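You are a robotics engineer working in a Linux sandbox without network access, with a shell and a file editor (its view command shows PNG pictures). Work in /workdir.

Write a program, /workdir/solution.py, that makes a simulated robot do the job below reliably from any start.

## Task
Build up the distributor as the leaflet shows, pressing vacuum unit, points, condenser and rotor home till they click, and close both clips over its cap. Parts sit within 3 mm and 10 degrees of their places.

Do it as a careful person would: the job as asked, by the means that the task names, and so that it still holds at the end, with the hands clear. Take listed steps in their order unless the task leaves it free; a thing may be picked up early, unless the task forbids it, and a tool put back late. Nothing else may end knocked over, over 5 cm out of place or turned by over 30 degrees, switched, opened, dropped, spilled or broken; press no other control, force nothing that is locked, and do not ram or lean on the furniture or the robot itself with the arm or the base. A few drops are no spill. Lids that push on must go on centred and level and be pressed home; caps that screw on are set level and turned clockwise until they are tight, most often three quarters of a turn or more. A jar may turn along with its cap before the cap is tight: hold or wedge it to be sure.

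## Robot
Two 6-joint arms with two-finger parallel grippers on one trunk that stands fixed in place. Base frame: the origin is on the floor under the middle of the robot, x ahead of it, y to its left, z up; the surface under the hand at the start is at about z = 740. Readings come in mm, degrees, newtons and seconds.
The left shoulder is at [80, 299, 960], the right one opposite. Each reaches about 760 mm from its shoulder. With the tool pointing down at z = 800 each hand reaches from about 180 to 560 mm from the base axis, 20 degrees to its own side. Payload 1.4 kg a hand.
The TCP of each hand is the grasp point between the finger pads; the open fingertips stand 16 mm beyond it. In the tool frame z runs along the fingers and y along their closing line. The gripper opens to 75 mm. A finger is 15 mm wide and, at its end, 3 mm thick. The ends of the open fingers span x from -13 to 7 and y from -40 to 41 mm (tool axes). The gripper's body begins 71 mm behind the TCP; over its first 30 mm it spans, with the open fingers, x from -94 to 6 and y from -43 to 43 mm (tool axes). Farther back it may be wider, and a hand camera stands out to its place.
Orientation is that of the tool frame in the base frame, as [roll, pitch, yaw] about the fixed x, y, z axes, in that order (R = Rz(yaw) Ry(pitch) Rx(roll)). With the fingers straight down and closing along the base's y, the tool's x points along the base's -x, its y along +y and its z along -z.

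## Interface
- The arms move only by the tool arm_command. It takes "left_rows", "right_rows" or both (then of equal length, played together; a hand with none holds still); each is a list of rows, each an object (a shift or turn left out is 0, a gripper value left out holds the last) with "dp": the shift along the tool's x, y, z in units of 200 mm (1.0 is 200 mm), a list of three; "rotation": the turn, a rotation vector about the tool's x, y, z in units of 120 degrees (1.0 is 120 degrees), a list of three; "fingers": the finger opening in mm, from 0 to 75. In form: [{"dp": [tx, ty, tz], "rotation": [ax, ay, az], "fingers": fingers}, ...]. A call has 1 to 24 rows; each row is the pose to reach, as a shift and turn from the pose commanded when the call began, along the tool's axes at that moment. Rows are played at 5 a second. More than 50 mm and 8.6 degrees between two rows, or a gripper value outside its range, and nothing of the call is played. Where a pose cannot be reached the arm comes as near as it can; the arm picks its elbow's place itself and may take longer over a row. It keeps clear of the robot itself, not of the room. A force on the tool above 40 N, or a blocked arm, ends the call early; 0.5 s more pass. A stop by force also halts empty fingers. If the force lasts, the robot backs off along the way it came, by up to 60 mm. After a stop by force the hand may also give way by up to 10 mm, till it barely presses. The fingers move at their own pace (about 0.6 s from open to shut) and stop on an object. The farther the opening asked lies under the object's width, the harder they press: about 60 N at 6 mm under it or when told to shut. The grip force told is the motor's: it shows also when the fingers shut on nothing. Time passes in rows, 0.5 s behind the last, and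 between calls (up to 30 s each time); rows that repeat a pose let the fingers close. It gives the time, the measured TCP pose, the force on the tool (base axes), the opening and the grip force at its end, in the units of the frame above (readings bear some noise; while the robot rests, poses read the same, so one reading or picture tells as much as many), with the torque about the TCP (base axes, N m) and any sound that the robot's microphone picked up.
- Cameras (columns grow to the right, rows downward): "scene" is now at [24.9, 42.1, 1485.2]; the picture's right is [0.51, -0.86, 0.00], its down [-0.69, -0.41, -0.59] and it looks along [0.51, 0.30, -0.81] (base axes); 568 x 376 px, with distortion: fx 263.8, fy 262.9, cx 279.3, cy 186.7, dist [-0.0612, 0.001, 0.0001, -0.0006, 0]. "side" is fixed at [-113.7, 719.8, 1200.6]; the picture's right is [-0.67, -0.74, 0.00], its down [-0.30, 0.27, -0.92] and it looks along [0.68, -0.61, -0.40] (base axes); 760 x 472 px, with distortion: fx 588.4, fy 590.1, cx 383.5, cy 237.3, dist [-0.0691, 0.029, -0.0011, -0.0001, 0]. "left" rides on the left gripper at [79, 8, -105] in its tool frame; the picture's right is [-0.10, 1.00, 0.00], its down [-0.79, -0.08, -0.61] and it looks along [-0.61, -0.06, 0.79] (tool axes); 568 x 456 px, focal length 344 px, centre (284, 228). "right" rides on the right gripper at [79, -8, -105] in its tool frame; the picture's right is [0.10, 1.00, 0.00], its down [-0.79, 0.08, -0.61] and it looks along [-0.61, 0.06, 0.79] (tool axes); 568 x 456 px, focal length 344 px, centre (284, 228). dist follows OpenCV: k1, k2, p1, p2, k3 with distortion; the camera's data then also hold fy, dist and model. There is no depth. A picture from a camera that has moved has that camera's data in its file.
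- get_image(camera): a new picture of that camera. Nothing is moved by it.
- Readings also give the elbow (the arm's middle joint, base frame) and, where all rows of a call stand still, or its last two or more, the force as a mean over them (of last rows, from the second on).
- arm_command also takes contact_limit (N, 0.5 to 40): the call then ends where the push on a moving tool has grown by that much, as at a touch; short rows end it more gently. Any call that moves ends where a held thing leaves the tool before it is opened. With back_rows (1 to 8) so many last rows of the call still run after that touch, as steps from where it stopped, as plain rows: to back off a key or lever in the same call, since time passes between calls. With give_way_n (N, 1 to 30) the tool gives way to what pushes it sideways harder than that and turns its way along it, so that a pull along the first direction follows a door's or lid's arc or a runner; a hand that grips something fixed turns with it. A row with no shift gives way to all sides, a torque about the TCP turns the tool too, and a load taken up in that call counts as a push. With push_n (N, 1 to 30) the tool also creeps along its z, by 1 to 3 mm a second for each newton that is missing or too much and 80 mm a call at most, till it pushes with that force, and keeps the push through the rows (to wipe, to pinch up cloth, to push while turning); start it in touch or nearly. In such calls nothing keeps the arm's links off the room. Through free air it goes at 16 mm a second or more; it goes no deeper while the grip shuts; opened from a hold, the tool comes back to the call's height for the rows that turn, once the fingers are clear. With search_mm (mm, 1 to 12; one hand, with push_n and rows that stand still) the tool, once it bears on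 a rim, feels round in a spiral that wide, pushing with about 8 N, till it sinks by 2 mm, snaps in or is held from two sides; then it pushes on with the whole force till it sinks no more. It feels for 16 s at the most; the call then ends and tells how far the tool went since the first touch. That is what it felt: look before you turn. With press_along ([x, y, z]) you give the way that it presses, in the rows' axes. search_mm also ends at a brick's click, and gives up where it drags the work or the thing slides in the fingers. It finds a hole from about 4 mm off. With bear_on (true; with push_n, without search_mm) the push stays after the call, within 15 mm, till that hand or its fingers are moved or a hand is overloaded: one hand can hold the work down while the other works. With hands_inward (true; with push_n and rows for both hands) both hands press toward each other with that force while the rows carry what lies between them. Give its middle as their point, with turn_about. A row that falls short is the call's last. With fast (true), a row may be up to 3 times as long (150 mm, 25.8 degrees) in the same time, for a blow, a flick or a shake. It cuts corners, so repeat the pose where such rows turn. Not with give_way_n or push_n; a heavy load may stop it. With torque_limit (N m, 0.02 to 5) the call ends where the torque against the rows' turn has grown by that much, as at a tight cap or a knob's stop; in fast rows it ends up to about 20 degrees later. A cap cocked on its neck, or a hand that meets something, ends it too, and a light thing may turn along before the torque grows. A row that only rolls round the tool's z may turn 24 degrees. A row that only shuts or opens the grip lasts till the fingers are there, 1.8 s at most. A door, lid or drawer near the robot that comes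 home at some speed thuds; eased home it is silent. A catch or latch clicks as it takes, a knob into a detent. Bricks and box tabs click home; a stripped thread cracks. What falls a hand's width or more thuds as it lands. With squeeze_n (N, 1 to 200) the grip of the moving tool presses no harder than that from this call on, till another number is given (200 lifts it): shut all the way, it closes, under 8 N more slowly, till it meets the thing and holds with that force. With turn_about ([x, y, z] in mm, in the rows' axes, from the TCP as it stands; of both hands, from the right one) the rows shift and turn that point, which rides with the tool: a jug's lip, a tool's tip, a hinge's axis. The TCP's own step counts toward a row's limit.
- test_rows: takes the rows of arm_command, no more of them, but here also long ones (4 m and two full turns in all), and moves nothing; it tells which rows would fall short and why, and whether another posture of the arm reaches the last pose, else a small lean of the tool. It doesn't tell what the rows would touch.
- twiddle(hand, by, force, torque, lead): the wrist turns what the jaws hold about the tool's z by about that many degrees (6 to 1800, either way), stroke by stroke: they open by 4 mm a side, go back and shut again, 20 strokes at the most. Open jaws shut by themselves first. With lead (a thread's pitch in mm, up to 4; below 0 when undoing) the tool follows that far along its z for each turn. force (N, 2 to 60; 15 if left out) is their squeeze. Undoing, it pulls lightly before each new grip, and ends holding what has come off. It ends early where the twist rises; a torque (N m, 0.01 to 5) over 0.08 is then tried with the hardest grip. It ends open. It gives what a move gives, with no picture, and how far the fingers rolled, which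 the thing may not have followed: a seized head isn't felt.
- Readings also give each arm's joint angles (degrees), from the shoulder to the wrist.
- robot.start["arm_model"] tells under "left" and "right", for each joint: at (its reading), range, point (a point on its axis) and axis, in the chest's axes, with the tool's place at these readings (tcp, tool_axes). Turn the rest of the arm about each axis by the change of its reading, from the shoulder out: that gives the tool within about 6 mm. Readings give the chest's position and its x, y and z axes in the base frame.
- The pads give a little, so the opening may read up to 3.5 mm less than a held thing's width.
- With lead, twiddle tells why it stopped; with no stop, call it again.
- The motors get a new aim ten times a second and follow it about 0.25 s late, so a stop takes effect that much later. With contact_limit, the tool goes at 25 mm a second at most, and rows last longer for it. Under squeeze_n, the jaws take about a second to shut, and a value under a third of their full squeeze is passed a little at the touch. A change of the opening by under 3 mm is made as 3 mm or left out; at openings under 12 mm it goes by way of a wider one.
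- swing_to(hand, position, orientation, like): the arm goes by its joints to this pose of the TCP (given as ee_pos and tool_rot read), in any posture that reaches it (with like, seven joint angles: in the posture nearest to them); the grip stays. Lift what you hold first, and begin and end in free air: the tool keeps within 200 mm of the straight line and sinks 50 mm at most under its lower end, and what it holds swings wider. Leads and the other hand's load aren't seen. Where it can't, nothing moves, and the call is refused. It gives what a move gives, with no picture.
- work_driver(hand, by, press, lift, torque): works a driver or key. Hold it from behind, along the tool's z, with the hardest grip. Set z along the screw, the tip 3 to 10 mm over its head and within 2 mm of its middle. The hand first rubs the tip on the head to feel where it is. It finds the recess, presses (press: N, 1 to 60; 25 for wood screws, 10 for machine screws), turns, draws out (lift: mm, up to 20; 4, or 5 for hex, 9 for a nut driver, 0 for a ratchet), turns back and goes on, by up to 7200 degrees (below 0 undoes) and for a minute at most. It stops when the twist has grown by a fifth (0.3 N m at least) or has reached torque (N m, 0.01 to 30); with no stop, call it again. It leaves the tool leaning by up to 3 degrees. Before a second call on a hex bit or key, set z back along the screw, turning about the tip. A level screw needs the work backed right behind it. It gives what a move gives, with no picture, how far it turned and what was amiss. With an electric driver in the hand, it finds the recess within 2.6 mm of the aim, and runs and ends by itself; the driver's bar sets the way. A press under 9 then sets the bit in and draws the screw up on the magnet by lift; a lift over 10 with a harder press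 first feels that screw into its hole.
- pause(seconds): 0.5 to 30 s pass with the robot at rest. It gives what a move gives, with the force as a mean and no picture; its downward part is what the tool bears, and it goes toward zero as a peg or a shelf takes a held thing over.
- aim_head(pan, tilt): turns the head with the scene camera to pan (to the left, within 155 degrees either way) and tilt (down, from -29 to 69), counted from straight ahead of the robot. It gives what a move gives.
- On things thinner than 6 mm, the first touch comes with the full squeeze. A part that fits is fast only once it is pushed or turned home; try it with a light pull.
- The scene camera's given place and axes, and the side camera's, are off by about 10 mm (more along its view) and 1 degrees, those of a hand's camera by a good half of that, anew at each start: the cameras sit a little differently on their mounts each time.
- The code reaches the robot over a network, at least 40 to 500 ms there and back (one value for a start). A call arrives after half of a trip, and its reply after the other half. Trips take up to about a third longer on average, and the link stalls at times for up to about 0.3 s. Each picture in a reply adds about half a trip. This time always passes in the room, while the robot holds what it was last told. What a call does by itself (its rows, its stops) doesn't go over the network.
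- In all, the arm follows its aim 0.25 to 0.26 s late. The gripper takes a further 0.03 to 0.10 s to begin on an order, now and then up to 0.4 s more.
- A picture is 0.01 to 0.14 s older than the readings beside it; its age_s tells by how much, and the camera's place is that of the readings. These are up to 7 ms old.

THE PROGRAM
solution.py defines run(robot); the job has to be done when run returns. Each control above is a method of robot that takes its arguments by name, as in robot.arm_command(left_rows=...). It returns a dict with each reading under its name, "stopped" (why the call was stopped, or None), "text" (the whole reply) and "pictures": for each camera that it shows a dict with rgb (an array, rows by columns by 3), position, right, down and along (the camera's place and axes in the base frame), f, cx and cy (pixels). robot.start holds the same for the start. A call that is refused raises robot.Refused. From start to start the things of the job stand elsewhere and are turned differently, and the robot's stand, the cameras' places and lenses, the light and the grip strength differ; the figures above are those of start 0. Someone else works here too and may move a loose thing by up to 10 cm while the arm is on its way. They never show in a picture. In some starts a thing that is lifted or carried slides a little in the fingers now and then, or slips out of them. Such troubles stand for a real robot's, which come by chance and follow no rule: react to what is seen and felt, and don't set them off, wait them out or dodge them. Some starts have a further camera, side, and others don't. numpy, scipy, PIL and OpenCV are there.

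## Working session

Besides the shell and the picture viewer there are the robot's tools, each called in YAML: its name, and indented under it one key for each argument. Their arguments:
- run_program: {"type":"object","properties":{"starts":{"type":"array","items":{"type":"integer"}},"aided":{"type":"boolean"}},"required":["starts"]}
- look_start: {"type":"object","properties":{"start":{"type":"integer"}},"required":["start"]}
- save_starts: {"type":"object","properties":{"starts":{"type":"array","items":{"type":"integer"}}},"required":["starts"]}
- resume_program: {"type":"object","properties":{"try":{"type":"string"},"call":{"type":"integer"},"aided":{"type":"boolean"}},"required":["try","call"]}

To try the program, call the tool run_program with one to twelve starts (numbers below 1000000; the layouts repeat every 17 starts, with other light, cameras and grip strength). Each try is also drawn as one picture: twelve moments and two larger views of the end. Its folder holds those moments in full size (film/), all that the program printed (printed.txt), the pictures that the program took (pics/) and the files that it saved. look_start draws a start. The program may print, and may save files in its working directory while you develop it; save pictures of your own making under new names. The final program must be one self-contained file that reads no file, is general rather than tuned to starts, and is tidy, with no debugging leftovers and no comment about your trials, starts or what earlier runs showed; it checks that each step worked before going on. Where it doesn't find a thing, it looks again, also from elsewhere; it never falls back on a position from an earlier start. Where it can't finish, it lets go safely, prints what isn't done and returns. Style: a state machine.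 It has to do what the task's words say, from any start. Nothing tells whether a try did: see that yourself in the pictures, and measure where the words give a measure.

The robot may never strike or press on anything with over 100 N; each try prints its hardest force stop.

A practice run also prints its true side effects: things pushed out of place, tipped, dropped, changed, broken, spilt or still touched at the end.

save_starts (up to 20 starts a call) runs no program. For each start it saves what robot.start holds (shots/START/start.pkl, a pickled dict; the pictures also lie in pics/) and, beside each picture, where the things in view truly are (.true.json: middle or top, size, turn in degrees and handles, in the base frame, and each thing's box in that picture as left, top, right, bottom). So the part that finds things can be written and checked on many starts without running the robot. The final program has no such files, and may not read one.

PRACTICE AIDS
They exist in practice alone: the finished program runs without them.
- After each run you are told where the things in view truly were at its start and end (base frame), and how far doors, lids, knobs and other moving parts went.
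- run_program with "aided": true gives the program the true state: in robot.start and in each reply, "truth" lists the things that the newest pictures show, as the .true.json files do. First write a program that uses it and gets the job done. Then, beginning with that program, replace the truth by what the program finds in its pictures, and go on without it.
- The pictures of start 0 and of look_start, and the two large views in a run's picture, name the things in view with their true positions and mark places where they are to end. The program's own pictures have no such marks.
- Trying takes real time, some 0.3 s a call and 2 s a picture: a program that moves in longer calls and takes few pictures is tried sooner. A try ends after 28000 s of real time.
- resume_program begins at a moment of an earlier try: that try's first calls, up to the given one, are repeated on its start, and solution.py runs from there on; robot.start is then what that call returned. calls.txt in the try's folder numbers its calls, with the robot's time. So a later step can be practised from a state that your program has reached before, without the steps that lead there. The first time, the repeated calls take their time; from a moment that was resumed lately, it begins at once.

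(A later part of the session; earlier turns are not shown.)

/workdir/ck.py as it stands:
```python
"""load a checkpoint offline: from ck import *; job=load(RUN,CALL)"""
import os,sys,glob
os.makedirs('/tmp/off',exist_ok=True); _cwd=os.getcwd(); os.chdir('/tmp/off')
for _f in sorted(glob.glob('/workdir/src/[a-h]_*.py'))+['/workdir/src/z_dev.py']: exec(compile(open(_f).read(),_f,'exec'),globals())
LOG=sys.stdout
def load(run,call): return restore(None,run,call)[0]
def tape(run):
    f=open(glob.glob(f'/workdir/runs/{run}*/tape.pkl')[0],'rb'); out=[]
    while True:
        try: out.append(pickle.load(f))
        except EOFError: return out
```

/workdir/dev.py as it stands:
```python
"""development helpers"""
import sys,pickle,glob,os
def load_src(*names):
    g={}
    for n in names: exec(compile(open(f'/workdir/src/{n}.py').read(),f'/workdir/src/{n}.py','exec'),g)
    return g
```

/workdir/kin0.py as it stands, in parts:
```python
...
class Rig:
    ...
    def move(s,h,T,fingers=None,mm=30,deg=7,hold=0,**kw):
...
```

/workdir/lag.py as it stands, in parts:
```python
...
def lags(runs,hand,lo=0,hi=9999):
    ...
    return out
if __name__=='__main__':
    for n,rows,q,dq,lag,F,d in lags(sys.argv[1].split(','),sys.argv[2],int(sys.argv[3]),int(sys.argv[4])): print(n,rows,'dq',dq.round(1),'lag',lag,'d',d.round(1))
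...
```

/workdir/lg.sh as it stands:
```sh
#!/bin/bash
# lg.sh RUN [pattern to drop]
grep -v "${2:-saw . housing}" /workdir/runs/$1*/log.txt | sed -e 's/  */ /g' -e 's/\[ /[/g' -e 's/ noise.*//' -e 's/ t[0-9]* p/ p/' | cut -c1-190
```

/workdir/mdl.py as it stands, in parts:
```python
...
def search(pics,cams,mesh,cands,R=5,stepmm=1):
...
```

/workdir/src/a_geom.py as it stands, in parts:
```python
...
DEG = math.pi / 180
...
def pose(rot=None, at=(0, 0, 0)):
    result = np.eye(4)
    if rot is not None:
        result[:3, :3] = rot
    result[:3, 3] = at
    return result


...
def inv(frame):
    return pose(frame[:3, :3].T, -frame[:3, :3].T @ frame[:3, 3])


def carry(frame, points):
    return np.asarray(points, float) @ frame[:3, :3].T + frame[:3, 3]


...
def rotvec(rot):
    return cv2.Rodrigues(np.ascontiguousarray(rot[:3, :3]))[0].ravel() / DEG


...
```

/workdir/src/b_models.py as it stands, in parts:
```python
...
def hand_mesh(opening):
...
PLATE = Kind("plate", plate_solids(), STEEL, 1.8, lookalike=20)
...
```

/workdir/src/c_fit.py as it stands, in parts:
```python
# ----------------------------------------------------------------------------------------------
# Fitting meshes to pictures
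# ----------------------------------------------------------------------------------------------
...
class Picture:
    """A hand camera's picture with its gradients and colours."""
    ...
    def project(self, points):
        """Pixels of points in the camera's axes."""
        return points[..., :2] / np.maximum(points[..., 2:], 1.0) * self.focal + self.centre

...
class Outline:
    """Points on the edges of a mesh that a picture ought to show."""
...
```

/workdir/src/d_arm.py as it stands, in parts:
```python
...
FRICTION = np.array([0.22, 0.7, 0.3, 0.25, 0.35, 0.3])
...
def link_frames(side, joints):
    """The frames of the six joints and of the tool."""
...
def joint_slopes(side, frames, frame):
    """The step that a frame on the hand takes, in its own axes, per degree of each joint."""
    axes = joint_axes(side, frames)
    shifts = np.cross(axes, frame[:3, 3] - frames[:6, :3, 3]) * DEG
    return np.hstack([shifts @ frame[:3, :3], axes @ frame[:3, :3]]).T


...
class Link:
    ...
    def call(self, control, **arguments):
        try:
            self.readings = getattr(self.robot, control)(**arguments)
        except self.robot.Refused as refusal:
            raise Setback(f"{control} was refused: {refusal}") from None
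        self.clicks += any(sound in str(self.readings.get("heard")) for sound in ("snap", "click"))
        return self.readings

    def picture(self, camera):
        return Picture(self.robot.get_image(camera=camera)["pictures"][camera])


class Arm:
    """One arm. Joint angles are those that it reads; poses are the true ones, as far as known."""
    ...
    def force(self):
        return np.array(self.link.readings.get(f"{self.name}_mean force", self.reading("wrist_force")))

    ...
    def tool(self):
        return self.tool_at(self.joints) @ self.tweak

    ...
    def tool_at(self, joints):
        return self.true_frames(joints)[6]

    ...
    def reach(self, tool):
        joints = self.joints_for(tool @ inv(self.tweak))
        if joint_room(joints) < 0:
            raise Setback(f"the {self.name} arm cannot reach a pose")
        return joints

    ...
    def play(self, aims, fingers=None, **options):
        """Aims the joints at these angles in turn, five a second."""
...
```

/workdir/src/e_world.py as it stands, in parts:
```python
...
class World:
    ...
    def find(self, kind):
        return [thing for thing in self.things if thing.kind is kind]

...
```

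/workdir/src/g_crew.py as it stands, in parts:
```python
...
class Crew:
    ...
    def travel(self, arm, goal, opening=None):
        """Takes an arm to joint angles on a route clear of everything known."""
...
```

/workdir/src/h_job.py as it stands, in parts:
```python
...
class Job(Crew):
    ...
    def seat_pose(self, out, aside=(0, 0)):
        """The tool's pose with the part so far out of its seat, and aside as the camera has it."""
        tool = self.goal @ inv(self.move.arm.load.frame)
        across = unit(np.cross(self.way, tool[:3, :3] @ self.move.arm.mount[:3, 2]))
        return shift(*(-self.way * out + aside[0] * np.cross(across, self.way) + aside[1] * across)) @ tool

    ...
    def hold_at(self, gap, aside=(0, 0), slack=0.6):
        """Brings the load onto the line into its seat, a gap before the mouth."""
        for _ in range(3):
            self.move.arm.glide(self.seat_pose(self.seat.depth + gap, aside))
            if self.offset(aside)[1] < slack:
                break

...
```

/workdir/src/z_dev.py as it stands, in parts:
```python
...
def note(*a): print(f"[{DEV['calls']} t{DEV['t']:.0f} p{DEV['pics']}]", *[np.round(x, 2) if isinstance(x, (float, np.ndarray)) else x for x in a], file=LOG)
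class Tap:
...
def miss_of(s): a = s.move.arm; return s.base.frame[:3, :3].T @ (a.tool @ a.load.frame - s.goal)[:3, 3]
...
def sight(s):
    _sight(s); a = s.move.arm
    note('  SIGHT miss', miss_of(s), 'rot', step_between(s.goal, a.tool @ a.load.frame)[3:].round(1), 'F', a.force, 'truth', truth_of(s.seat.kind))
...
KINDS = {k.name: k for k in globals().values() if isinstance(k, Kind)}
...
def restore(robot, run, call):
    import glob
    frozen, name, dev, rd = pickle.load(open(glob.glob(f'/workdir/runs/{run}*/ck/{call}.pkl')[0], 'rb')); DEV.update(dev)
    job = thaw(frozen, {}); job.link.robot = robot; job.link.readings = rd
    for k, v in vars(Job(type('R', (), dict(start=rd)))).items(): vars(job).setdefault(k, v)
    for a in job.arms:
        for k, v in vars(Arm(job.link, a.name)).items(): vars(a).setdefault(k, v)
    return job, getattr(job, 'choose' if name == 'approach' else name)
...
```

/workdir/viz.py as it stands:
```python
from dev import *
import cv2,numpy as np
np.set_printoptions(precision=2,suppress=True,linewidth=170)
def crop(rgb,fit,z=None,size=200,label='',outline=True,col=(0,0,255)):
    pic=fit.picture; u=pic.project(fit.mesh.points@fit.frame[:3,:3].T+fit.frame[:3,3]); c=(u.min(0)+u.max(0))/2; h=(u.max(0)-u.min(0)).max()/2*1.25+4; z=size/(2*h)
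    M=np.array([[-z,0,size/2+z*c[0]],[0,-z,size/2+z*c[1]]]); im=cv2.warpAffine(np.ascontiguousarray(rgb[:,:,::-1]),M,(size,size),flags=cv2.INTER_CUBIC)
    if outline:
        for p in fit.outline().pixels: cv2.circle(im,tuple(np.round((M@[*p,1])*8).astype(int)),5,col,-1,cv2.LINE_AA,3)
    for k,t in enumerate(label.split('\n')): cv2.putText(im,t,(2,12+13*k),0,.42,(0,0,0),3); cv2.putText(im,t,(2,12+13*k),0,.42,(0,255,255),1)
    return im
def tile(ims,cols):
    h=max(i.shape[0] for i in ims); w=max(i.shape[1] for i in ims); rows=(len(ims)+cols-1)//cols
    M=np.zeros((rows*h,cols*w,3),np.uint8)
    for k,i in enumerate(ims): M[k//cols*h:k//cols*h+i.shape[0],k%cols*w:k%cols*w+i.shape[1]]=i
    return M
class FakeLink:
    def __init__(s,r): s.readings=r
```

```bash
cd /workdir && cat > g1.py <<'E'
# g1.py RUN kind [from to] [size] [outline]: large crops of the recorded fits
import sys,pickle,glob
from ck import *
os.chdir('/workdir')
from viz import tile
def fits(run):
    f=open(glob.glob(f'/workdir/runs/{run}*/fits.pkl')[0],'rb'); out=[]
    while True:
        try: out.append(pickle.load(f))
        except EOFError: return out
def pics(run):
    T=tape(run); ims=[r['pictures'][k['camera']] for n,k,r in T if n=='get_image']
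    F=fits(run); first=None
    import re
    L=open(glob.glob(f'/workdir/runs/{run}*/log.txt')[0]).readline(); first=int(re.search(r' p(\d+)\]',L).group(1))
    return {first+1+i:p for i,p in enumerate(ims)}
def mesh_of(n): return KINDS[n].mesh if isinstance(n,str) else hand_mesh(n)
def big(d,P,size=400,margin=1.5,outline=True):
    pic=Picture(P[d['pic']]); m=mesh_of(d['kind']); u=pic.project(carry(d['frame'],m.points)); c=(u.min(0)+u.max(0))/2; h=(u.max(0)-u.min(0)).max()/2*margin+4; z=size/(2*h)
    M=np.array([[-z,0,size/2+z*c[0]],[0,-z,size/2+z*c[1]]]); im=cv2.warpAffine(np.ascontiguousarray(pic.raw[:,:,::-1]),M,(size,size),flags=cv2.INTER_CUBIC)
    if outline:
        for p in Outline(pic,m,d['frame'],[(mesh_of(n),f) for n,f in d['others']],2).pixels: cv2.circle(im,tuple(np.round((M@[*p,1])*8).astype(int)),6,(0,255,0),-1,cv2.LINE_AA,3)
    cv2.putText(im,f"p{d['pic']}",(2,14),0,.5,(0,0,0),3); cv2.putText(im,f"p{d['pic']}",(2,14),0,.5,(0,255,255),1)
    return im
if __name__=='__main__':
    run,kind=sys.argv[1:3]; nos=eval(sys.argv[3]); size=int(sys.argv[4]); ol=int(sys.argv[5]); P=pics(run)
    ds={d['pic']:d for d in fits(run) if d['kind']==kind and d['pic'] in nos}
    cv2.imwrite('v/a.png',tile([big(d,P,size,float(sys.argv[6]) if len(sys.argv)>6 else 1.5,ol) for d in ds.values()],max(1,1500//size)))
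E
python3 g1.py 022 points "[59,61,71,72,73,74,75,76,77,78,53,57]" 370 0 1.7
```

```text
(no output)
```

View /workdir/v/a.png

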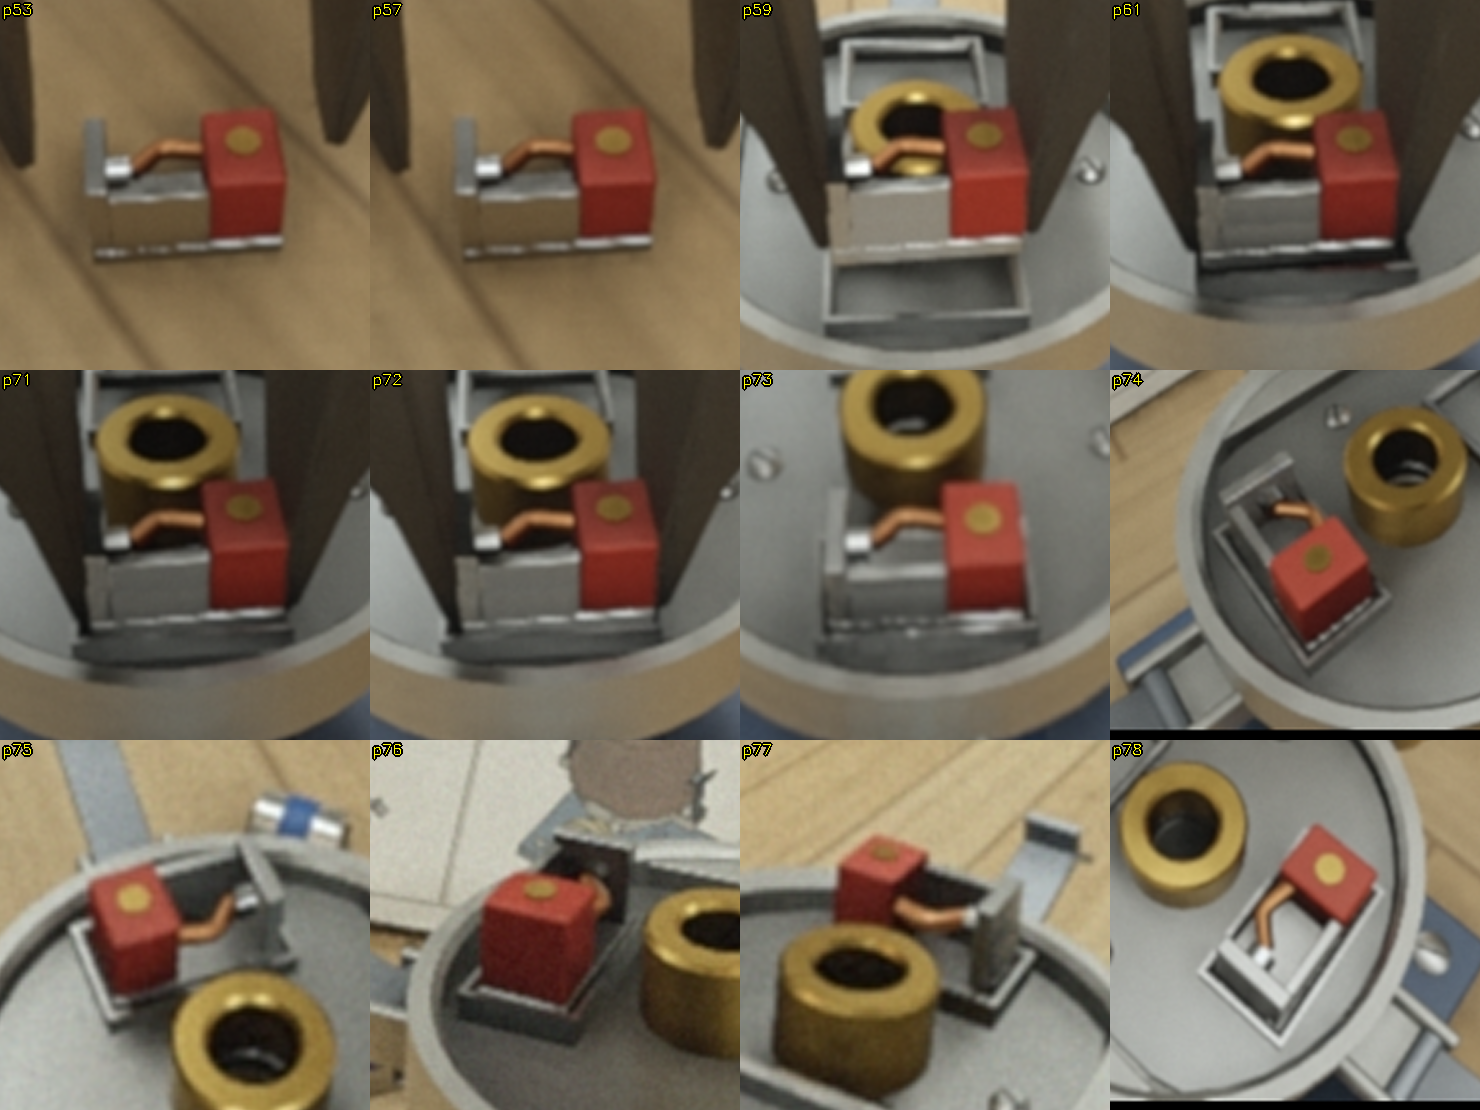

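```bash
cd /workdir && ./lg.sh 022 'saw . \|held' | sed -n '/^\[281/,/^\[320/p' | cut -c1-150; cat lag.py
```

```text
[281 p82] STATE convey 
[281 p82] STATE line_up condenser left tilt 17/18 w24 cost 0.3 final True from [523.64 126.09 748.48] to [466.77 1.31 818.33]
[283 p82] glide [-0.2 -0.6 -4. ] lag [0.21 0.74 0.02 -0.13 0.38 0.34]
[284 p83] SIGHT miss [-0.62 0.36 13.31] rot [0.1 -1.4 -0. ] F [0.2 -0.9 0.1] truth [([464.0, 0.0, 840.0], 92.0, 1)]
[284 p83] STATE insert 
[285 p83] glide [1.5 -0.2 3.6] lag [0.33 -0.86 0.34 -0.3 0.38 0.22]
[286 p83] glide [-0.9 1.2 -1.9] lag [0.32 0.73 0.05 -0.39 0.25 0.21]
[287 p83] glide [-0.2 -0. -0.1] lag [0.29 -0.85 -0.07 -0.18 -0.27 0.14]
[288 p84] SIGHT miss [0.18 0.29 10.99] rot [0.2 1.2 -0.2] F [-3.2 1.9 -1.2] truth [([464.0, 0.0, 837.0], 92.0, 1)]
[289 p84] glide [-0.1 0.8 -1.3] lag [-0.17 0.57 -0.07 -0.01 -0.57 0.13]
[290 p84] glide [0.7 -0.3 -0.3] lag [-0.13 -0.87 -0. 0.06 -0.37 -0.44]
[291 p84] glide [0.5 0.2 0.2] lag [-0.07 -0.69 -0.42 0.36 -0.34 -0.42]
[292 p84] glide [0.6 -0.1 5.4] lag [-0.01 1.04 0.7 -0.85 -0.21 -0.29]
[293 p85] SIGHT miss [-0.16 -0.6 4.39] rot [-2.1 -0.3 0.4] F [0.6 -0.3 3. ] truth [([464.0, -2.0, 830.0], 92.0, 1)]
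[294 p85] glide [-0.3 -0.5 -0.1] lag [-0.24 -0.7 -0.3 0.19 -0.41 -0.41]
[295 p85] glide [-0.1 -0.1 0.4] lag [-0.17 0.85 -0.21 0.07 -0.29 -0.4 ]
[296 p86] SIGHT miss [-0.71 -1.76 11.31] rot [2.1 -1.1 0.6] F [0.8 0. 0.5] truth [([463.0, -2.0, 837.0], 92.0, 2)]
[297 p86] glide [-0.4 0.6 -2.5] lag [0.27 0.52 -0.19 0.19 0.19 -0.24]
[298 p86] glide [-2. 0.3 -1.3] lag [0.25 -1.05 0.02 -0.36 -0.14 0.35]
[299 p86] glide [-0.3 -0.1 1.1] lag [0.23 -0.64 -0.36 0.15 0.32 0.07]
[300 p86] glide [1.1 -0.6 6.5] lag [0.23 1.12 0.42 -0.52 0.24 -0.08]
[301 p87] SIGHT miss [2.42 0.78 4.59] rot [-0.8 1.5 -0.7] F [1.4 -0.4 3.6] truth [([466.0, 1.0, 831.0], 91.0, 1)]
[302 p87] glide [-1.6 2. -4.7] lag [-0.12 0.33 -0.5 0.08 -0.29 0.46]
[303 p87] glide [-0.6 -1.8 2.8] lag [0.16 -0.58 -0.09 -0.12 -0.02 0.45]
[304 p87] glide [0.1 0.9 1.1] lag [-0.12 0.69 -0.19 -0.15 0.13 0.03]
[305 p88] SIGHT miss [-0.86 -1.22 12.08] rot [1.2 -1.2 0.5] F [2.6 -1.4 0.3] truth [([463.0, -1.0, 838.0], 92.0, 0)]
[306 p88] glide [1.7 -0.4 2.8] lag [0.36 -0.47 -0.24 0.23 0.35 -0.42]
[307 p88] glide [-1.6 0.5 -0.8] lag [0.24 0.71 -0.6 0.1 0.33 -0.34]
[308 p88] glide [-0.7 0.1 -0.6] lag [0.21 0.62 -0.36 0.03 0.35 -0.31]
[309 p88] glide [0.9 -1. 6.3] lag [0.17 0.89 0.72 -0.79 0.28 -0.19]
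[310 p89] SIGHT miss [2.03 -0.6 4.89] rot [-0.5 1.3 -0.2] F [1.2 -0.5 3.9] truth [([466.0, -1.0, 831.0], 92.0, 1)]
[311 p89] glide [0.7 0.3 -0.6] lag [-0.14 0.54 -0.27 0.24 -0.46 -0.16]
[312 p89] glide [0. -0.6 3.1] lag [-0.18 -0.07 -0.93 0.57 -0.32 -0.43]
[313 p90] SIGHT miss [-1.43 -1.37 13.82] rot [0.7 -0.4 0.9] F [4.4 -2.8 -0.6] truth [([463.0, -2.0, 840.0], 92.0, 0)]
[314 p90] glide [0.4 -0.1 3.4] lag [-0.09 0.74 0.05 -0.27 0.4 -0.5 ]
[315 p90] glide [1.5 -0.7 6. ] lag [-0.03 0.78 0.8 -0.79 0.42 -0.47]
[316 p91] NOT SEEN housing 0.26 0.67 0.27
[316 p91] SIGHT miss [2.1 0.27 4.85] rot [-1. 0.9 -1.1] F [0.7 -1. 2.8] truth [([466.0, 0.0, 831.0], 91.0, 1)]
[317 p91] glide [-0.6 -0. -1. ] lag [-0.21 -0.64 -0.32 0.1 -0.37 0.51]
[318 p91] glide [0.9 -0. 0.5] lag [-0.05 -0.69 0.02 -0.03 -0.18 0.26]
[319 p92] SIGHT miss [-0.82 -0.24 10.77] rot [2.5 -0.8 -0. ] F [4. -3.6 -0.5] truth [([463.0, 0.0, 837.0], 92.0, 1)]
[320 p92] glide [-0. 0.9 -0.1] lag [0.43 0.91 -0.83 0.48 0.55 0.2 ]
from ck import *
def lags(runs,hand,lo=0,hi=9999):
    side=1 if hand=='left' else -1; T=[]
    for r in runs: T+=tape(r)[1:]
    cmd=None; L=type('L',(),{})(); prev=None; out=[]
    for n,(name,k,r) in enumerate(T,1):
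        if name=='get_image': continue
        L.readings=r; a=Arm(L,hand)
        if name=='swing_to' and k['hand']==hand: cmd=pose(Rotation.from_euler('xyz',k['orientation'],degrees=True).as_matrix(),k['position'])
        elif name=='arm_command' and hand+'_rows' in k and cmd is not None:
            w=k[hand+'_rows'][-1]; cmd=cmd@step_pose(np.r_[np.array(w['dp'])*200,np.array(w['rotation'])*120])
        else: continue
        q=a.joints; aim=nominal_joints(side,cmd)
        if lo<=n<=hi and aim is not None: out.append((n,len(k.get(hand+'_rows',[])),q,q-prev if prev is not None else 0*q,aim-q,a.force,link_frames(side,q)[6][:3,3]-cmd[:3,3]))
        prev=q
    return out
if __name__=='__main__':
    for n,rows,q,dq,lag,F,d in lags(sys.argv[1].split(','),sys.argv[2],int(sys.argv[3]),int(sys.argv[4])): print(n,rows,'dq',dq.round(1),'lag',lag,'d',d.round(1))
    print(q)
```

```bash
cd /workdir && cat > t17.py <<'E'
from g1 import *
job=load('022',361); a=job.arms[0]; H=job.housing; PL=job.world.find(PLATE)[0]
T=tape('022'); first=132
F=fits('022'); P=pics('022')
L=type('L',(),{})()
for no in list(range(59,73))+list(range(83,98)):
    ds=[d for d in F if d['pic']==no]; 
    held=[d for d in ds if d['label']=='held'][-1]; L.readings=T[held['call']-first][2]; b=Arm(L,'left'); q=b.joints
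    cam=a.tool_at(q)@a.mount; part=cam@held['frame']; txt=''
    for d in ds:
        if d['kind'] in('housing','plate') :
            th=H if d['kind']=='housing' else PL
            vis=th.frame@inv(d['frame'])@held['frame']
            e=inv(H.frame)@vis; j=inv(H.frame)@part
            txt+=f" {d['kind'][:2]} {(e-j)[:3,3].round(1)} r{rotvec(e[:3,:3]@j[:3,:3].T).round(1)} s{d['support']:.2f}"
    print(no,'part',(inv(H.frame)@part)[:3,3].round(1),txt.replace('  ',' '),'Fz',b.force[2])
E
python3 t17.py
```

```text
59 part [ 1.  25.7 80.8]  ho [-1.5 2. 14.8] r[2.3 1.1 1.1] s0.57 pl [-1.7 2.3 15.1] r[2.4 0.9 1.2] s0.45 Fz 2.6
60 part [-1.  28.2 91.4]  ho [-1.1 -4.2 -3.7] r[-3.5 0.1 -0.6] s0.54 pl [-1.3 -3.9 -3.7] r[-3.4 -0. -0.4] s0.47 Fz 0.3
61 part [-0.1 25.2 86.2]  ho [ 0.7 -1.1 -4.6] r[ 0.2 -0. -2.7] s0.54 pl [ 0.5 -1.2 -4.7] r[ 0.4 -0.1 -2.5] s0.52 Fz -0.7
62 part [-1.7 23.8 81.5]  ho [1.3 4.8 6.4] r[ 3.9 -0.4 -3.5] s0.56 pl [1.1 4.9 6.4] r[ 4.1 -0.5 -3.3] s0.47 Fz 4.2
63 part [-0.2 24.  85.6]  ho [-0.5 -0.1 -3.5] r[-2.1 0.  3.6] s0.53 pl [-0.8 0.1 -3.7] r[-1.8 -0.  3.9] s0.51 Fz -0.2
64 part [-1.7 23.9 80.6]  ho [0.7 1.5 6.2] r[ 0.3 0.8 -1.5] s0.55 pl [0.6 1.7 6.2] r[ 0.6 0.6 -1.5] s0.48 Fz 4.7Traceback (most recent call last):
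  File "/workdir/t17.py", line 8, in <module>
    held=[d for d in ds if d['label']=='held'][-1]; L.readings=T[held['call']-first][2]; b=Arm(L,'left'); q=b.joints
                                                                                           ~~~^^^^^^^^^^
  File "/workdir/src/d_arm.py", line 103, in __init__
    self.aim, self.aim_known = self.joints, False
                               ^^^^^^^^^^^
  File "/workdir/src/d_arm.py", line 111, in joints
    turn = Rotation.from_euler("xyz", self.reading("tool_rot"), degrees=True).as_matrix()
                                      ~~~~~~~~~~~~^^^^^^^^^^^^
  File "/workdir/src/d_arm.py", line 107, in reading
    return self.link.readings[f"{self.name}_{key}"]
           ~~~~~~~~~~~~~~~~~~^^^^^^^^^^^^^^^^^^^^^^
KeyError: 'left_tool_rot'
```

```bash
cd /workdir && cat >> g1.py <<'E'
def readings(run):
    import re
    first=int(re.search(r' p(\d+)\]',open(glob.glob(f'/workdir/runs/{run}*/log.txt')[0]).readline()).group(1)); out={}
    for n,k,r in tape(run):
        if n=='get_image': first+=1; out[first]=(last,k['camera'])
        elif 'left_tool_rot' in r: last=r
    return out
E
sed -i "s/L.readings=T\[held\['call'\]-first\]\[2\]/L.readings=R[no][0]/; s/^T=tape.*/R=readings('022')/" t17.py; python3 t17.py
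```

```text
59 part [-0.8 27.  95.2]  ho [0.3 0.7 0.4] r[ 0. -0.1 0.1] s0.57 pl [0.1 1. 0.7] r[ 0.2 -0.3 0.2] s0.45 Fz -0.3
60 part [-1.4 24.6 87.9]  ho [-0.7 -0.7 -0.3] r[ 0.2 -0. -0.2] s0.54 pl [-0.9 -0.4 -0.2] r[ 0.3 -0.1 0. ] s0.47 Fz -0.9
61 part [ 0.9 24.8 81.1]  ho [-0.3 -0.7 0.6] r[-0. -0. -0.] s0.54 pl [-0.6 -0.8 0.4] r[ 0.2 -0.1 0.2] s0.52 Fz 2.6
62 part [-0.8 27.7 87.4]  ho [0.4 0.8 0.5] r[ 0.1 -0.  0.1] s0.56 pl [0.2 0.9 0.5] r[ 0.3 -0.2 0.3] s0.47 Fz -0.2
63 part [-1.1 23.8 81.6]  ho [0.4 0.1 0.5] r[ 0.2 -0.1 -0.1] s0.53 pl [0.1 0.3 0.3] r[ 0.5 -0.1 0.2] s0.51 Fz 4.2
64 part [-1.4 24.6 86.9]  ho [ 0.4 0.8 -0. ] r[ 0.1 -0.  0.1] s0.55 pl [ 0.3 0.9 -0. ] r[ 0.4 -0.2 0.2] s0.48 Fz -0.1
65 part [-1.9 23.3 80.7]  ho [0.8 0.8 0.5] r[ 0.1 -0.1 0.1] s0.54 pl [0.6 0.6 0.4] r[ 0.4 -0.1 0.3] s0.49 Fz 4.7
66 part [-1.1 27.6 90. ]  ho [ 0.6 -0.5 0.8] r[ 0.1 -0.2 -0.1] s0.56 pl [ 0.5 -0.3 0.7] r[ 0.2 -0.2 0.1] s0.45 Fz -0.8
67 part [-0.2 26.4 81.1]  ho [ 0. -0.3 0.6] r[ 0.1 -0.1 -0.1] s0.54 pl [-0.3 -0.3 0.4] r[ 0.2 -0.1 0.2] s0.49 Fz 4.3
68 part [-1.6 26.1 90.2]  ho [0.6 1. 0. ] r[ 0.2 -0.  0.1] s0.56 pl [ 0.5 0.1 -0. ] r[ 0.5 -0.1 0.2] s0.43 Fz 0.1
69 part [-1.6 24.1 80.8]  ho [-0.1 -0.7 0.6] r[ 0.1 -0.1 -0.2] s0.54 pl [-0.3 -0.6 0.5] r[ 0.3 -0.1 0.1] s0.50 Fz 3.1
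70 part [ 2.4 27.6 91.5]  ho [-0.3 0.2 -0.4] r[ 0.3 0. -0.1] s0.56 pl [-0.5 0.4 -0.4] r[ 0.5 -0.  0.1] s0.45 Fz 0.2
71 part [-1.4 26.2 80.6]  ho [-0.2 -0.4 0.6] r[ 0.1 -0.1 -0.2] s0.53 pl [-0.4 -0.3 0.5] r[ 0.2 -0.1 0.1] s0.45 Fz 3.1
72 part [-1.6 26.9 81.5]  ho [-0.2 -0.3 0.2] r[ 0.1 -0. -0.1] s0.54 pl [-0.3 -0.2 0.1] r[ 0.3 -0.  0.1] s0.48 Fz 0.3
83 part [ -0.  -25.4  91.5]  ho [0.4 0.7 0.1] r[ 0. -0.1 -0. ] s0.61 pl [0.5 0.9 0.1] r[ 0.2 -0.1 0.1] s0.51 Fz 0.1
84 part [  0.7 -25.8  89.5]  ho [ 0.4 1. -0.1] r[ 0.1 -0.1 -0. ] s0.61 pl [0.5 1.2 0. ] r[ 0.2 -0.1 0. ] s0.49 Fz -1.2
85 part [  1.1 -25.3  82.3]  ho [-0.5 -0.4 0.2] r[ 0. -0. -0.1] s0.61 pl [-0.4 -0.1 0.3] r[ 0.1 0. -0.1] s0.51 Fz 3.0
86 part [  1.  -26.   89.4]  ho [-0.8 -1.1 0.1] r[-0. -0. -0.2] s0.60 pl [-0.7 -0.8 0.3] r[-0.1 -0. -0.1] s0.51 Fz 0.5
87 part [  3.  -24.5  82.6]  ho [0.2 0.3 0.2] r[-0. -0. 0.] s0.61 pl [0.3 0.6 0.3] r[ 0.1 -0.  0. ] s0.50 Fz 3.6
88 part [  0.4 -26.   90.5]  ho [-0.3 -0.1 -0.5] r[-0.  0. -0.1] s0.61 pl [-0.2 0.1 -0.3] r[ 0.  0. -0.1] s0.50 Fz 0.3
89 part [  2.4 -26.3  83. ]  ho [ 0.7 0.8 -0. ] r[ 0. -0. 0.] s0.61 pl [0.8 1.1 0. ] r[0.1 0. 0.1] s0.50 Fz 3.9
90 part [  0.6 -25.7  92.5]  ho [-1.1 -0.8 -0.8] r[ 0.1 0.1 -0.2] s0.60 pl [-1. -0.6 -0.6] r[-0.  0.1 -0.1] s0.50 Fz -0.6
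91 part [  3.7 -23.8  82.7]  ho [-0.8 2. -0.3] r[ 0.2 0. -0.2] s0.26 pl [-0.7 -1.  0.3] r[-0.1 0.1 -0.1] s0.52 Fz 2.8
92 part [  1.2 -24.6  89.7]  ho [-1.2 -0.6 -1.1] r[ 0.1 0.1 -0.2] s0.59 pl [-1.1 -0.5 -1. ] r[-0.  0.1 -0.2] s0.51 Fz -0.5
93 part [  0.6 -23.5  82.8]  ho [0.9 1.1 0.3] r[-0. -0.1 0. ] s0.61 pl [1. 1.4 0.5] r[ 0. -0.1 0.1] s0.50 Fz 3.4
94 part [  0.6 -27.   92. ]  ho [-0.8 -0.7 -0.3] r[-0.  0. -0.2] s0.60 pl [-0.7 -0.6 -0.1] r[-0.1 0.1 -0.2] s0.51 Fz 0.0
95 part [  4.  -24.3  83.4]  ho [-0.  0.1 -0.5] r[ 0. -0. -0.] s0.62 pl [ 0.1 0.4 -0.4] r[ 0.  0.1 -0.1] s0.51 Fz 1.6
96 part [  0.8 -27.2  88.9]  ho [-1.1 -0.8 0.1] r[-0.1 0.1 -0.2] s0.60 pl [-1.1 -0.6 0.2] r[-0.1 0.1 -0.2] s0.51 Fz 0.3
97 part [  0.8 -26.1  79.6]  ho [0.4 0.7 0.2] r[-0. -0. -0.] s0.62 pl [0.3 1. 0.4] r[-0.1 -0. -0.1] s0.50 Fz 4.3
```

```bash
cd /workdir && cat build.sh; cat > t18.py <<'E'
from lag import *
def wl(r,hand):
    L=type('L',(),{})(); L.readings=r; a=Arm(L,hand); q=a.joints; fr=link_frames(a.side,q); S=joint_slopes(a.side,fr,pose(at=fr[6][:3,3]))
    return -(S[:3].T@np.array(r[hand+'_wrist_force'])/(1000*DEG)+S[3:].T@np.array(r[hand+'_wrist_torque']))
T=[]
for r in ['014','018','021','022']: T+=tape(r)[1:]
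T=tape('014')[1:]
X=[];Y=[]
for hand in('left','right'):
  for n,rows,q,dq,lag,F,d in lags(['014'],hand):
    X.append(lag);Y.append(wl(T[n-1][2],hand))
X=np.array(X);Y=np.array(Y)
for j in range(6):
    A=np.c_[X[:,j],np.ones(len(X))]; c=np.linalg.lstsq(A,Y[:,j],rcond=None)[0]; print(j,c[0]/DEG,c[1],'resid deg',np.std(Y[:,j]-A@c)/abs(c[0]), np.median(np.abs(Y[:,j]-A@c))/abs(c[0]))
E
python3 t18.py
cat > exp/e1.py <<'E'
def run(robot):
    import traceback
    tap = Tap(robot); job, state = restore(tap, '022', '281'); arm = job.move.arm
    try:
        state = state(); state = state()
        job.hold_at(7, (2, 1.5), 1.5); job.sight(); job.hold_at(2, (2, 1.5)); job.sight()
        way = arm.tool[:3, :3].T @ job.way
        r = job.link.call('arm_command', left_rows=[{}] * 4, push_n=14, search_mm=5, press_along=way.tolist())
        note(r['text']); job.sight()
        r = job.link.call('pause', seconds=1); note(arm.force, miss_of(job))
    except Exception: note(traceback.format_exc()); print(traceback.format_exc()[-300:])
E
./build.sh src/z_dev.py exp/e1.py
```

```text
#!/bin/bash
# usage: build.sh [extra files]
cd /workdir; python3 - "$@" <<'P'
import sys,glob
fs=sorted(glob.glob('src/[a-h]_*.py'))+sys.argv[1:]
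open('solution.py','w').write('\n\n'.join(open(f).read().strip('\n')+'\n' for f in fs))
P
python3 -m py_compile solution.py
0 31.834375212777577 -0.039791690456219546 resid deg 0.32255761210324746 0.2170254381761994
1 -10.44961592031092 0.06323761445453178 resid deg 2.011042424065325 1.0036077166863382
2 24.830302293613908 0.11864102910273962 resid deg 1.3467715189575444 0.695068311507187
3 -17.419423529182513 0.08763338962609192 resid deg 1.7878172827424545 0.935735724864372
4 -6.8591511751546435 0.021287375133148632 resid deg 0.8440952953035787 0.3939921309205118
5 0.7945759210690496 -0.0026039759508807324 resid deg 5.136819834778481 2.7785697327082186
```

resume_program:
  try: "022_start4"
  call: 281
  aided: true

```text
start 4: the program ran to its end; ended at 696 s after 20 calls; force stops 0; side effects: distributor condenser is still touched; picture: runs/023_start4/film.png
truly, at the start (base frame, mm): breaker plate middle [256.0, 61.0, 749.0], turned 56.0 degrees; distributor shaft middle [355.0, -79.0, 762.0], turned 32.0 degrees; advance weight middle [384.0, -300.0, 744.0], turned 70.0 degrees; advance weight middle [406.0, -226.0, 744.0], turned -147.0 degrees; distributor cap middle [649.0, -316.0, 790.0], turned 119.0 degrees; vacuum unit middle [395.0, 190.0, 763.0], turned -72.0 degrees; breaker points middle [419.0, 285.0, 747.0], turned 0.0 degrees; condenser middle [521.0, 125.0, 748.0], turned 48.0 degrees; rotor middle [343.0, 54.0, 749.0], turned -88.0 degrees; right spring clip middle [463.0, -56.0, 812.0], turned to 75.0 degrees (shut 0.0, open 75.0); left spring clip middle [463.0, 107.0, 812.0], turned to 75.0 degrees (shut 0.0, open 75.0); distributor leaflet middle [682.0, 48.0, 873.0], turned -85.0 degrees
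truly, at the end (base frame, mm): breaker plate middle [459.0, 25.0, 823.0], turned -88.0 degrees; distributor shaft middle [355.0, -79.0, 762.0], turned 32.0 degrees; advance weight middle [384.0, -300.0, 744.0], turned 70.0 degrees; advance weight middle [406.0, -226.0, 744.0], turned -147.0 degrees; distributor cap middle [649.0, -316.0, 790.0], turned 119.0 degrees; vacuum unit middle [401.0, 25.0, 794.0], turned -90.0 degrees; breaker points middle [462.0, 51.0, 828.0], turned -89.0 degrees; condenser middle [462.0, -4.0, 832.0], turned 91.0 degrees; rotor middle [343.0, 54.0, 749.0], turned -88.0 degrees; right spring clip middle [463.0, -56.0, 812.0], turned to 75.0 degrees (shut 0.0, open 75.0); left spring clip middle [463.0, 107.0, 812.0], turned to 75.0 degrees (shut 0.0, open 75.0); distributor leaflet middle [682.0, 48.0, 873.0], turned -85.0 degrees; brass thrust washer middle [348.0, -585.0, 744.0], turned -90.0 degrees; zinc anode middle [348.0, -660.0, 747.0], turned -90.0 degrees; new propeller middle [473.0, -650.0, 757.0], turned -90.0 degrees
truly, parts that move: right spring clip turns from 0 (shut) to 75 (open) degrees: 75 at the start, 75 to 75 on the way, 75 at the end; left spring clip turns from 0 (shut) to 75 (open) degrees: 75 at the start, 75 to 75 on the way, 75 at the end; green gift box inner wall turns from 90 (shut) to 0 (open) degrees: -0 at the start, -0 to -0 on the way, -0 at the end; green gift box wall top turns from 90 (shut) to 0 (open) degrees: -0 at the start, -0 to -0 on the way, -0 at the end
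```

```bash
cd /workdir && ./lg.sh 023 'saw . \|held\|glide' | cut -c1-400; grep -i -A3 "sank\|sunk\|felt\|touch" runs/023*/log.txt | cut -c1-600
```

```text
[284 p83] SIGHT miss [-0.62 0.39 13.39] rot [0.4 -1.1 1. ] F [0.2 1.1 1.2] truth [([464.0, 1.0, 840.0], 92.0, 1)]
[287 p84] SIGHT miss [0.56 0.89 9.81] rot [-0.1 0.3 -2. ] F [-0.6 0.2 -0.1] truth [([465.0, 1.0, 836.0], 91.0, 1)]
[292 p85] SIGHT miss [0.29 -0.28 1.67] rot [1.5 0.7 0.4] F [-2.9 1.8 2.2] truth [([464.0, -1.0, 828.0], 93.0, 1)]
[295 p86] SIGHT miss [-1.99 -2.67 15.21] rot [-1.1 -0.6 0.7] F [-1.1 1.2 -1.1] truth [([462.0, -2.0, 841.0], 92.0, 3)]
[298 p87] SIGHT miss [-2.02 -2.84 7.4 ] rot [-1.1 0.7 -0.1] F [1.7 -2. -0.6] truth [([462.0, -3.0, 833.0], 91.0, 1)]
[299 p87] t: 693.5
left_ee_pos: [462.8, 6.1, 843.5]
left_tool_rot: [176.9, 19.4, 90.8]
left_wrist_force: [1.5, -1.1, 6.9]
left_mean force: [-0.34, 1.0, 7.8]
left_wrist_torque: [0.01, 0.06, 0.05]
left_opening: 22.7
left_finger_force: 59.9
left_joint angles: [35.4, 48.5, 0.0, 66.4, 50.9, 76.4, -51.5]
left_elbow: [236.8, 173.9, 1135.1]
right_ee_pos: [200.7, -419.4, 985.2]
right_tool_rot: [-179.5, 1.2, 179.7]
right_wrist_force: [-0.3, 0.0, 0.1]
right_mean force: [0.47, -0.22, 0.24]
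right_wrist_torque: [-0.02, -0.02, -0.03]
right_opening: 31.6
right_finger_force: 0.1
right_joint angles: [-33.1, -12.6, 0.0, 114.4, 76.9, 89.8, -32.8]
right_elbow: [29.0, -280.0, 1217.9]
left joints allow a turn about the tool's z of: [60.0, -170.0]
the left tool went since the first touch: [-0.7, 0.1, 0.1]
chest position: [0.0, -0.1, 960.1]
chest axes: [[1.0, 0.0, 0.0001], [0.0, 1.0, 0.0], [-0.0001, 0.0, 1.0]]
head pan, tilt: [-7.0, 61.3]
[300 p88] SIGHT miss [-0.94 -3.74 5.73] rot [1.6 6.3 -0.4] F [-0.34 1. 7.8 ] truth [([462.0, -4.0, 832.0], 91.0, 6)]
[301 p88] [1.28 -0.84 7.81] [-0.9 -3.78 5.72]
the left tool went since the first touch: [-0.7, 0.1, 0.1]
chest position: [0.0, -0.1, 960.1]
chest axes: [[1.0, 0.0, 0.0001], [0.0, 1.0, 0.0], [-0.0001, 0.0, 1.0]]
head pan, tilt: [-7.0, 61.3]
```

```bash
cd /workdir && cat > exp/e1.py <<'E'
def run(robot):
    import traceback
    tap = Tap(robot); job, state = restore(tap, '022', '281'); arm = job.move.arm
    try:
        state = state(); job.travel(arm, arm.reach(job.seat_pose(45)))
        q0 = arm.joints; arm.play([q0 + FRICTION * 2] * 2); arm.play([q0 + FRICTION * 0] * 2); q0 = arm.joints; note('q0', q0)
        for sign, n in ((-1, 16), (1, 26), (-1, 8)):
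            for k in range(n):
                arm.play([arm.aim + sign * FRICTION / 5]); note('creep', arm.joints - q0, arm.aim - arm.joints)
        for amp, n in ((2, 12), (2, 22), (3, 12), (3, 22)):
            for rep in range(4):
                off = FRICTION * np.random.default_rng(rep).choice([-2.5, 2.5], 6); arm.play([q0 + off] * 2)
                arm.play([q0 + FRICTION * amp * (1 - k / n) * (-1) ** k for k in range(n + 1)]); note('dither', amp, n, arm.aim - arm.joints)
    except Exception: note(traceback.format_exc()); print(traceback.format_exc()[-300:])
E
./build.sh src/z_dev.py exp/e1.py
```

```text
(no output)
```

resume_program:
  try: "022_start4"
  call: 281

```text
start 4: the program ran to its end; ended at 788 s after 92 calls; force stops 0; side effects: distributor condenser is still touched; picture: runs/024_start4/film.png
truly, at the start (base frame, mm): breaker plate middle [256.0, 61.0, 749.0], turned 56.0 degrees; distributor shaft middle [355.0, -79.0, 762.0], turned 32.0 degrees; advance weight middle [384.0, -300.0, 744.0], turned 70.0 degrees; advance weight middle [406.0, -226.0, 744.0], turned -147.0 degrees; distributor cap middle [649.0, -316.0, 790.0], turned 119.0 degrees; vacuum unit middle [395.0, 190.0, 763.0], turned -72.0 degrees; breaker points middle [419.0, 285.0, 747.0], turned 0.0 degrees; condenser middle [521.0, 125.0, 748.0], turned 48.0 degrees; rotor middle [343.0, 54.0, 749.0], turned -88.0 degrees; right spring clip middle [463.0, -56.0, 812.0], turned to 75.0 degrees (shut 0.0, open 75.0); left spring clip middle [463.0, 107.0, 812.0], turned to 75.0 degrees (shut 0.0, open 75.0); distributor leaflet middle [682.0, 48.0, 873.0], turned -85.0 degrees
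truly, at the end (base frame, mm): breaker plate middle [459.0, 25.0, 823.0], turned -88.0 degrees; distributor shaft middle [355.0, -79.0, 762.0], turned 32.0 degrees; advance weight middle [384.0, -300.0, 744.0], turned 70.0 degrees; advance weight middle [406.0, -226.0, 744.0], turned -147.0 degrees; distributor cap middle [649.0, -316.0, 790.0], turned 119.0 degrees; vacuum unit middle [401.0, 25.0, 794.0], turned -90.0 degrees; breaker points middle [462.0, 52.0, 828.0], turned -90.0 degrees; condenser middle [459.0, 6.0, 860.0], turned 92.0 degrees; rotor middle [343.0, 54.0, 749.0], turned -88.0 degrees; right spring clip middle [463.0, -56.0, 812.0], turned to 75.0 degrees (shut 0.0, open 75.0); left spring clip middle [463.0, 107.0, 812.0], turned to 75.0 degrees (shut 0.0, open 75.0); distributor leaflet middle [682.0, 48.0, 873.0], turned -85.0 degrees; brass thrust washer middle [348.0, -585.0, 744.0], turned -90.0 degrees; zinc anode middle [348.0, -660.0, 747.0], turned -90.0 degrees; new propeller middle [473.0, -650.0, 757.0], turned -90.0 degrees
truly, parts that move: right spring clip turns from 0 (shut) to 75 (open) degrees: 75 at the start, 75 to 75 on the way, 75 at the end; left spring clip turns from 0 (shut) to 75 (open) degrees: 75 at the start, 75 to 75 on the way, 75 at the end
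```

```bash
cd /workdir && ./lg.sh 024 'saw . \|held\|glide' | cut -d' ' -f3- | cut -c1-400
```

```text
SIGHT miss [-0.53 0.44 13.7 ] rot [0.2 -1.1 0.9] F [-3.2 2.1 -0.1] truth []
q0 [34.59 57.29 41.31 74.52 75.37 -52.31]
creep [-0. -0.02 -0.04 -0.14 -0.1 0.02] [0.09 -0.29 -0.95 0.14 -0.13 -0.15]
creep [-0.01 0.12 -0.71 0.17 -0.08 0.04] [0.05 -0.58 -0.34 -0.22 -0.22 -0.23]
creep [-0.08 -0.14 -0.22 -0.41 -0.17 -0. ] [0.08 -0.45 -0.89 0.32 -0.2 -0.25]
creep [-0.09 -0.45 -0.32 -0.47 -0.27 -0.2 ] [0.04 -0.28 -0.85 0.32 -0.18 -0.11]
creep [-0.11 -0.18 -1.23 0.13 -0.27 -0.21] [0.02 -0.69 0. -0.33 -0.24 -0.16]
creep [-0.11 -0.73 -0.2 -0.79 -0.31 -0.21] [-0.02 -0.29 -1.09 0.54 -0.28 -0.22]
creep [-0.15 -0.52 -1.12 -0.1 -0.32 -0.22] [-0.03 -0.63 -0.22 -0.19 -0.34 -0.27]
creep [-0.2 -0.61 -1.2 -0.29 -0.35 -0.2 ] [-0.03 -0.69 -0.21 -0.06 -0.37 -0.35]
creep [-0.2 -0.57 -1.83 0.03 -0.47 -0.57] [-0.06 -0.87 0.36 -0.42 -0.32 -0.04]
creep [-0.21 -0.78 -1.97 -0.17 -0.47 -0.5 ] [-0.1 -0.79 0.45 -0.28 -0.39 -0.17]
creep [-0.23 -0.7 -2.09 0.02 -0.47 -0.52] [-0.12 -1.01 0.5 -0.52 -0.46 -0.21]
creep [-0.32 -1.18 -1.88 -0.29 -0.49 -0.59] [-0.08 -0.68 0.23 -0.25 -0.51 -0.2 ]
creep [-0.29 -0.97 -2.92 0.36 -0.5 -0.51] [-0.15 -1.03 1.21 -0.95 -0.58 -0.34]
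creep [-0.32 -1.08 -2.6 -0.02 -0.77 -0.5 ] [-0.17 -1.06 0.84 -0.62 -0.38 -0.41]
creep [-0.33 -1.85 -1.18 -1.11 -0.83 -0.54] [-0.21 -0.42 -0.65 0.41 -0.38 -0.43]
creep [-0.32 -1.68 -1.7 -0.53 -0.84 -0.52] [-0.26 -0.73 -0.18 -0.21 -0.44 -0.51]
creep [-0.32 -1.81 -1.49 -0.78 -0.85 -0.5 ] [-0.21 -0.47 -0.34 0.09 -0.36 -0.47]
creep [-0.34 -1.88 -1.22 -0.84 -0.86 -0.53] [-0.15 -0.26 -0.55 0.2 -0.28 -0.38]
creep [-0.39 -1.58 -2.28 0.12 -0.99 -0.58] [-0.05 -0.41 0.58 -0.72 -0.08 -0.27]
creep [-0.24 -1.73 -1.72 -0.41 -0.88 -0.48] [-0.16 -0.12 0.07 -0.13 -0.12 -0.31]
creep [-0.37 -1.87 -1.01 -0.72 -0.97 -0.54] [0.02 0.16 -0.58 0.23 0.04 -0.19]
creep [-0.32 -1.81 -1.14 -0.55 -0.87 -0.53] [0.01 0.24 -0.39 0.11 0.01 -0.14]
creep [-0.3 -1.68 -1.09 -0.19 -0.85 -0.49] [0.03 0.24 -0.38 -0.21 0.06 -0.12]
creep [-0.31 -1.81 -0.91 -0.6 -0.89 -0.5 ] [0.08 0.51 -0.5 0.26 0.17 -0.05]
creep [-0.31 -1.3 -1.81 0.29 -0.88 -0.51] [0.13 0.15 0.46 -0.58 0.23 0.02]
creep [-0.28 -1.57 -0.51 -0.63 -0.87 -0.51] [0.14 0.55 -0.78 0.39 0.29 0.08]
creep [-0.25 -0.88 -1.61 0.39 -0.86 -0.53] [0.16 0.01 0.38 -0.58 0.34 0.16]
creep [-0.2 -1.01 -1.32 0.09 -0.86 -0.54] [0.15 0.27 0.15 -0.23 0.42 0.23]
creep [-0.13 -1.2 -0.2 -0.5 -0.57 -0.49] [0.12 0.6 -0.91 0.41 0.2 0.24]
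creep [-0.11 -0.37 -1.9 0.78 -0.66 -0.53] [0.15 -0.09 0.86 -0.82 0.35 0.34]
creep [-0.13 -0.6 -0.52 -0.11 -0.65 -0.53] [0.22 0.28 -0.47 0.12 0.41 0.4 ]
creep [-0.08 -0.62 -0.12 -0.3 -0.37 -0.12] [0.21 0.45 -0.81 0.36 0.21 0.05]
creep [-0.07 -0.58 -0.18 -0.28 -0.37 -0.12] [0.24 0.55 -0.69 0.39 0.28 0.11]
creep [-0.08 0.12 -1.4 0.77 -0.36 -0.13] [0.29 -0.01 0.59 -0.62 0.34 0.18]
creep [-0.03 -0.01 -0.69 0.13 -0.37 -0.1 ] [0.29 0.26 -0.06 0.08 0.42 0.21]
creep [-0.04 0.23 -0.98 0.61 -0.34 -0.11] [0.35 0.15 0.29 -0.35 0.46 0.28]
creep [0.04 0.13 0.11 -0.09 -0.17 -0.1 ] [0.31 0.39 -0.74 0.4 0.36 0.33]
creep [0.04 0.09 0.19 -0.2 -0.14 -0.09] [0.35 0.58 -0.75 0.55 0.4 0.38]
creep [0.07 0.23 -0.16 0.42 -0.14 -0.12] [0.37 0.58 -0.34 -0.01 0.47 0.47]
creep [0.09 0.18 -0.01 0.2 -0.06 -0.09] [0.39 0.77 -0.44 0.25 0.46 0.5 ]
creep [0.3 0.2 -0. 0.19 0.32 0.02] [0.23 0.89 -0.39 0.31 0.15 0.45]
creep [0.31 0.2 0. 0.19 0.26 0.41] [0.26 1.03 -0.33 0.36 0.28 0.12]
creep [0.31 0.72 -0.32 0.55 0.23 0.4 ] [0.22 0.37 -0.07 -0.05 0.24 0.07]
creep [0.28 0.59 -0.11 0.17 0.24 0.32] [0.2 0.36 -0.33 0.28 0.16 0.09]
creep [0.21 0.81 -0.92 0.75 0.24 0.29] [0.23 -0. 0.42 -0.34 0.09 0.06]
creep [0.28 0.74 -0.79 0.6 0.24 0.33] [0.11 -0.07 0.22 -0.25 0.02 -0.04]
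creep [0.22 0.34 0.38 -0.39 0.21 0.33] [0.13 0.18 -1.01 0.7 -0.02 -0.1 ]
creep [0.11 0.93 -2.19 1.18 0.25 0.31] [0.2 -0.55 1.5 -0.93 -0.13 -0.14]
creep [0.1 0.83 -1.39 0.6 0.03 0.29] [0.16 -0.59 0.64 -0.39 0.02 -0.18]
creep [0.07 0.83 -1.5 0.69 0.04 0.03] [0.14 -0.72 0.69 -0.53 -0.06 0.02]
dither 2 12 [-0. -0.31 0.18 -0.22 -0.05 0.08]
dither 2 12 [0.07 0.04 -0.55 0.05 -0.12 -0.12]
dither 2 12 [0.02 -0.13 0.41 -0.67 -0.03 -0.05]
dither 2 12 [0.12 -0.1 -0.92 0.58 0.08 -0.09]
dither 2 22 [0.09 0. 0.43 -0.45 -0. -0.1 ]
dither 2 22 [0.1 0.18 -0.71 0.41 -0.02 -0.18]
dither 2 22 [0.22 -0.18 -0.4 0.27 0.05 -0.1 ]
dither 2 22 [0.17 -0.09 -0.67 0.34 -0.02 -0.02]
dither 3 12 [0.04 -0.34 0.4 -0.37 -0.11 -0.1 ]
dither 3 12 [-0.03 -0.19 0.09 -0.21 0.01 -0.13]
dither 3 12 [0.14 -0.09 -0.3 -0.2 -0.04 0.08]
dither 3 12 [0.17 0.22 -0.52 -0.12 0.07 0.08]
dither 3 22 [0.25 -0.01 0.03 -0.15 0.03 -0. ]
dither 3 22 [0.14 0.3 -0.34 0.1 -0.02 -0.09]
dither 3 22 [0.22 -0.12 0.64 -0.55 0.08 -0.03]
dither 3 22 [0.07 0.55 -2.21 1.23 -0.02 -0.02]
```

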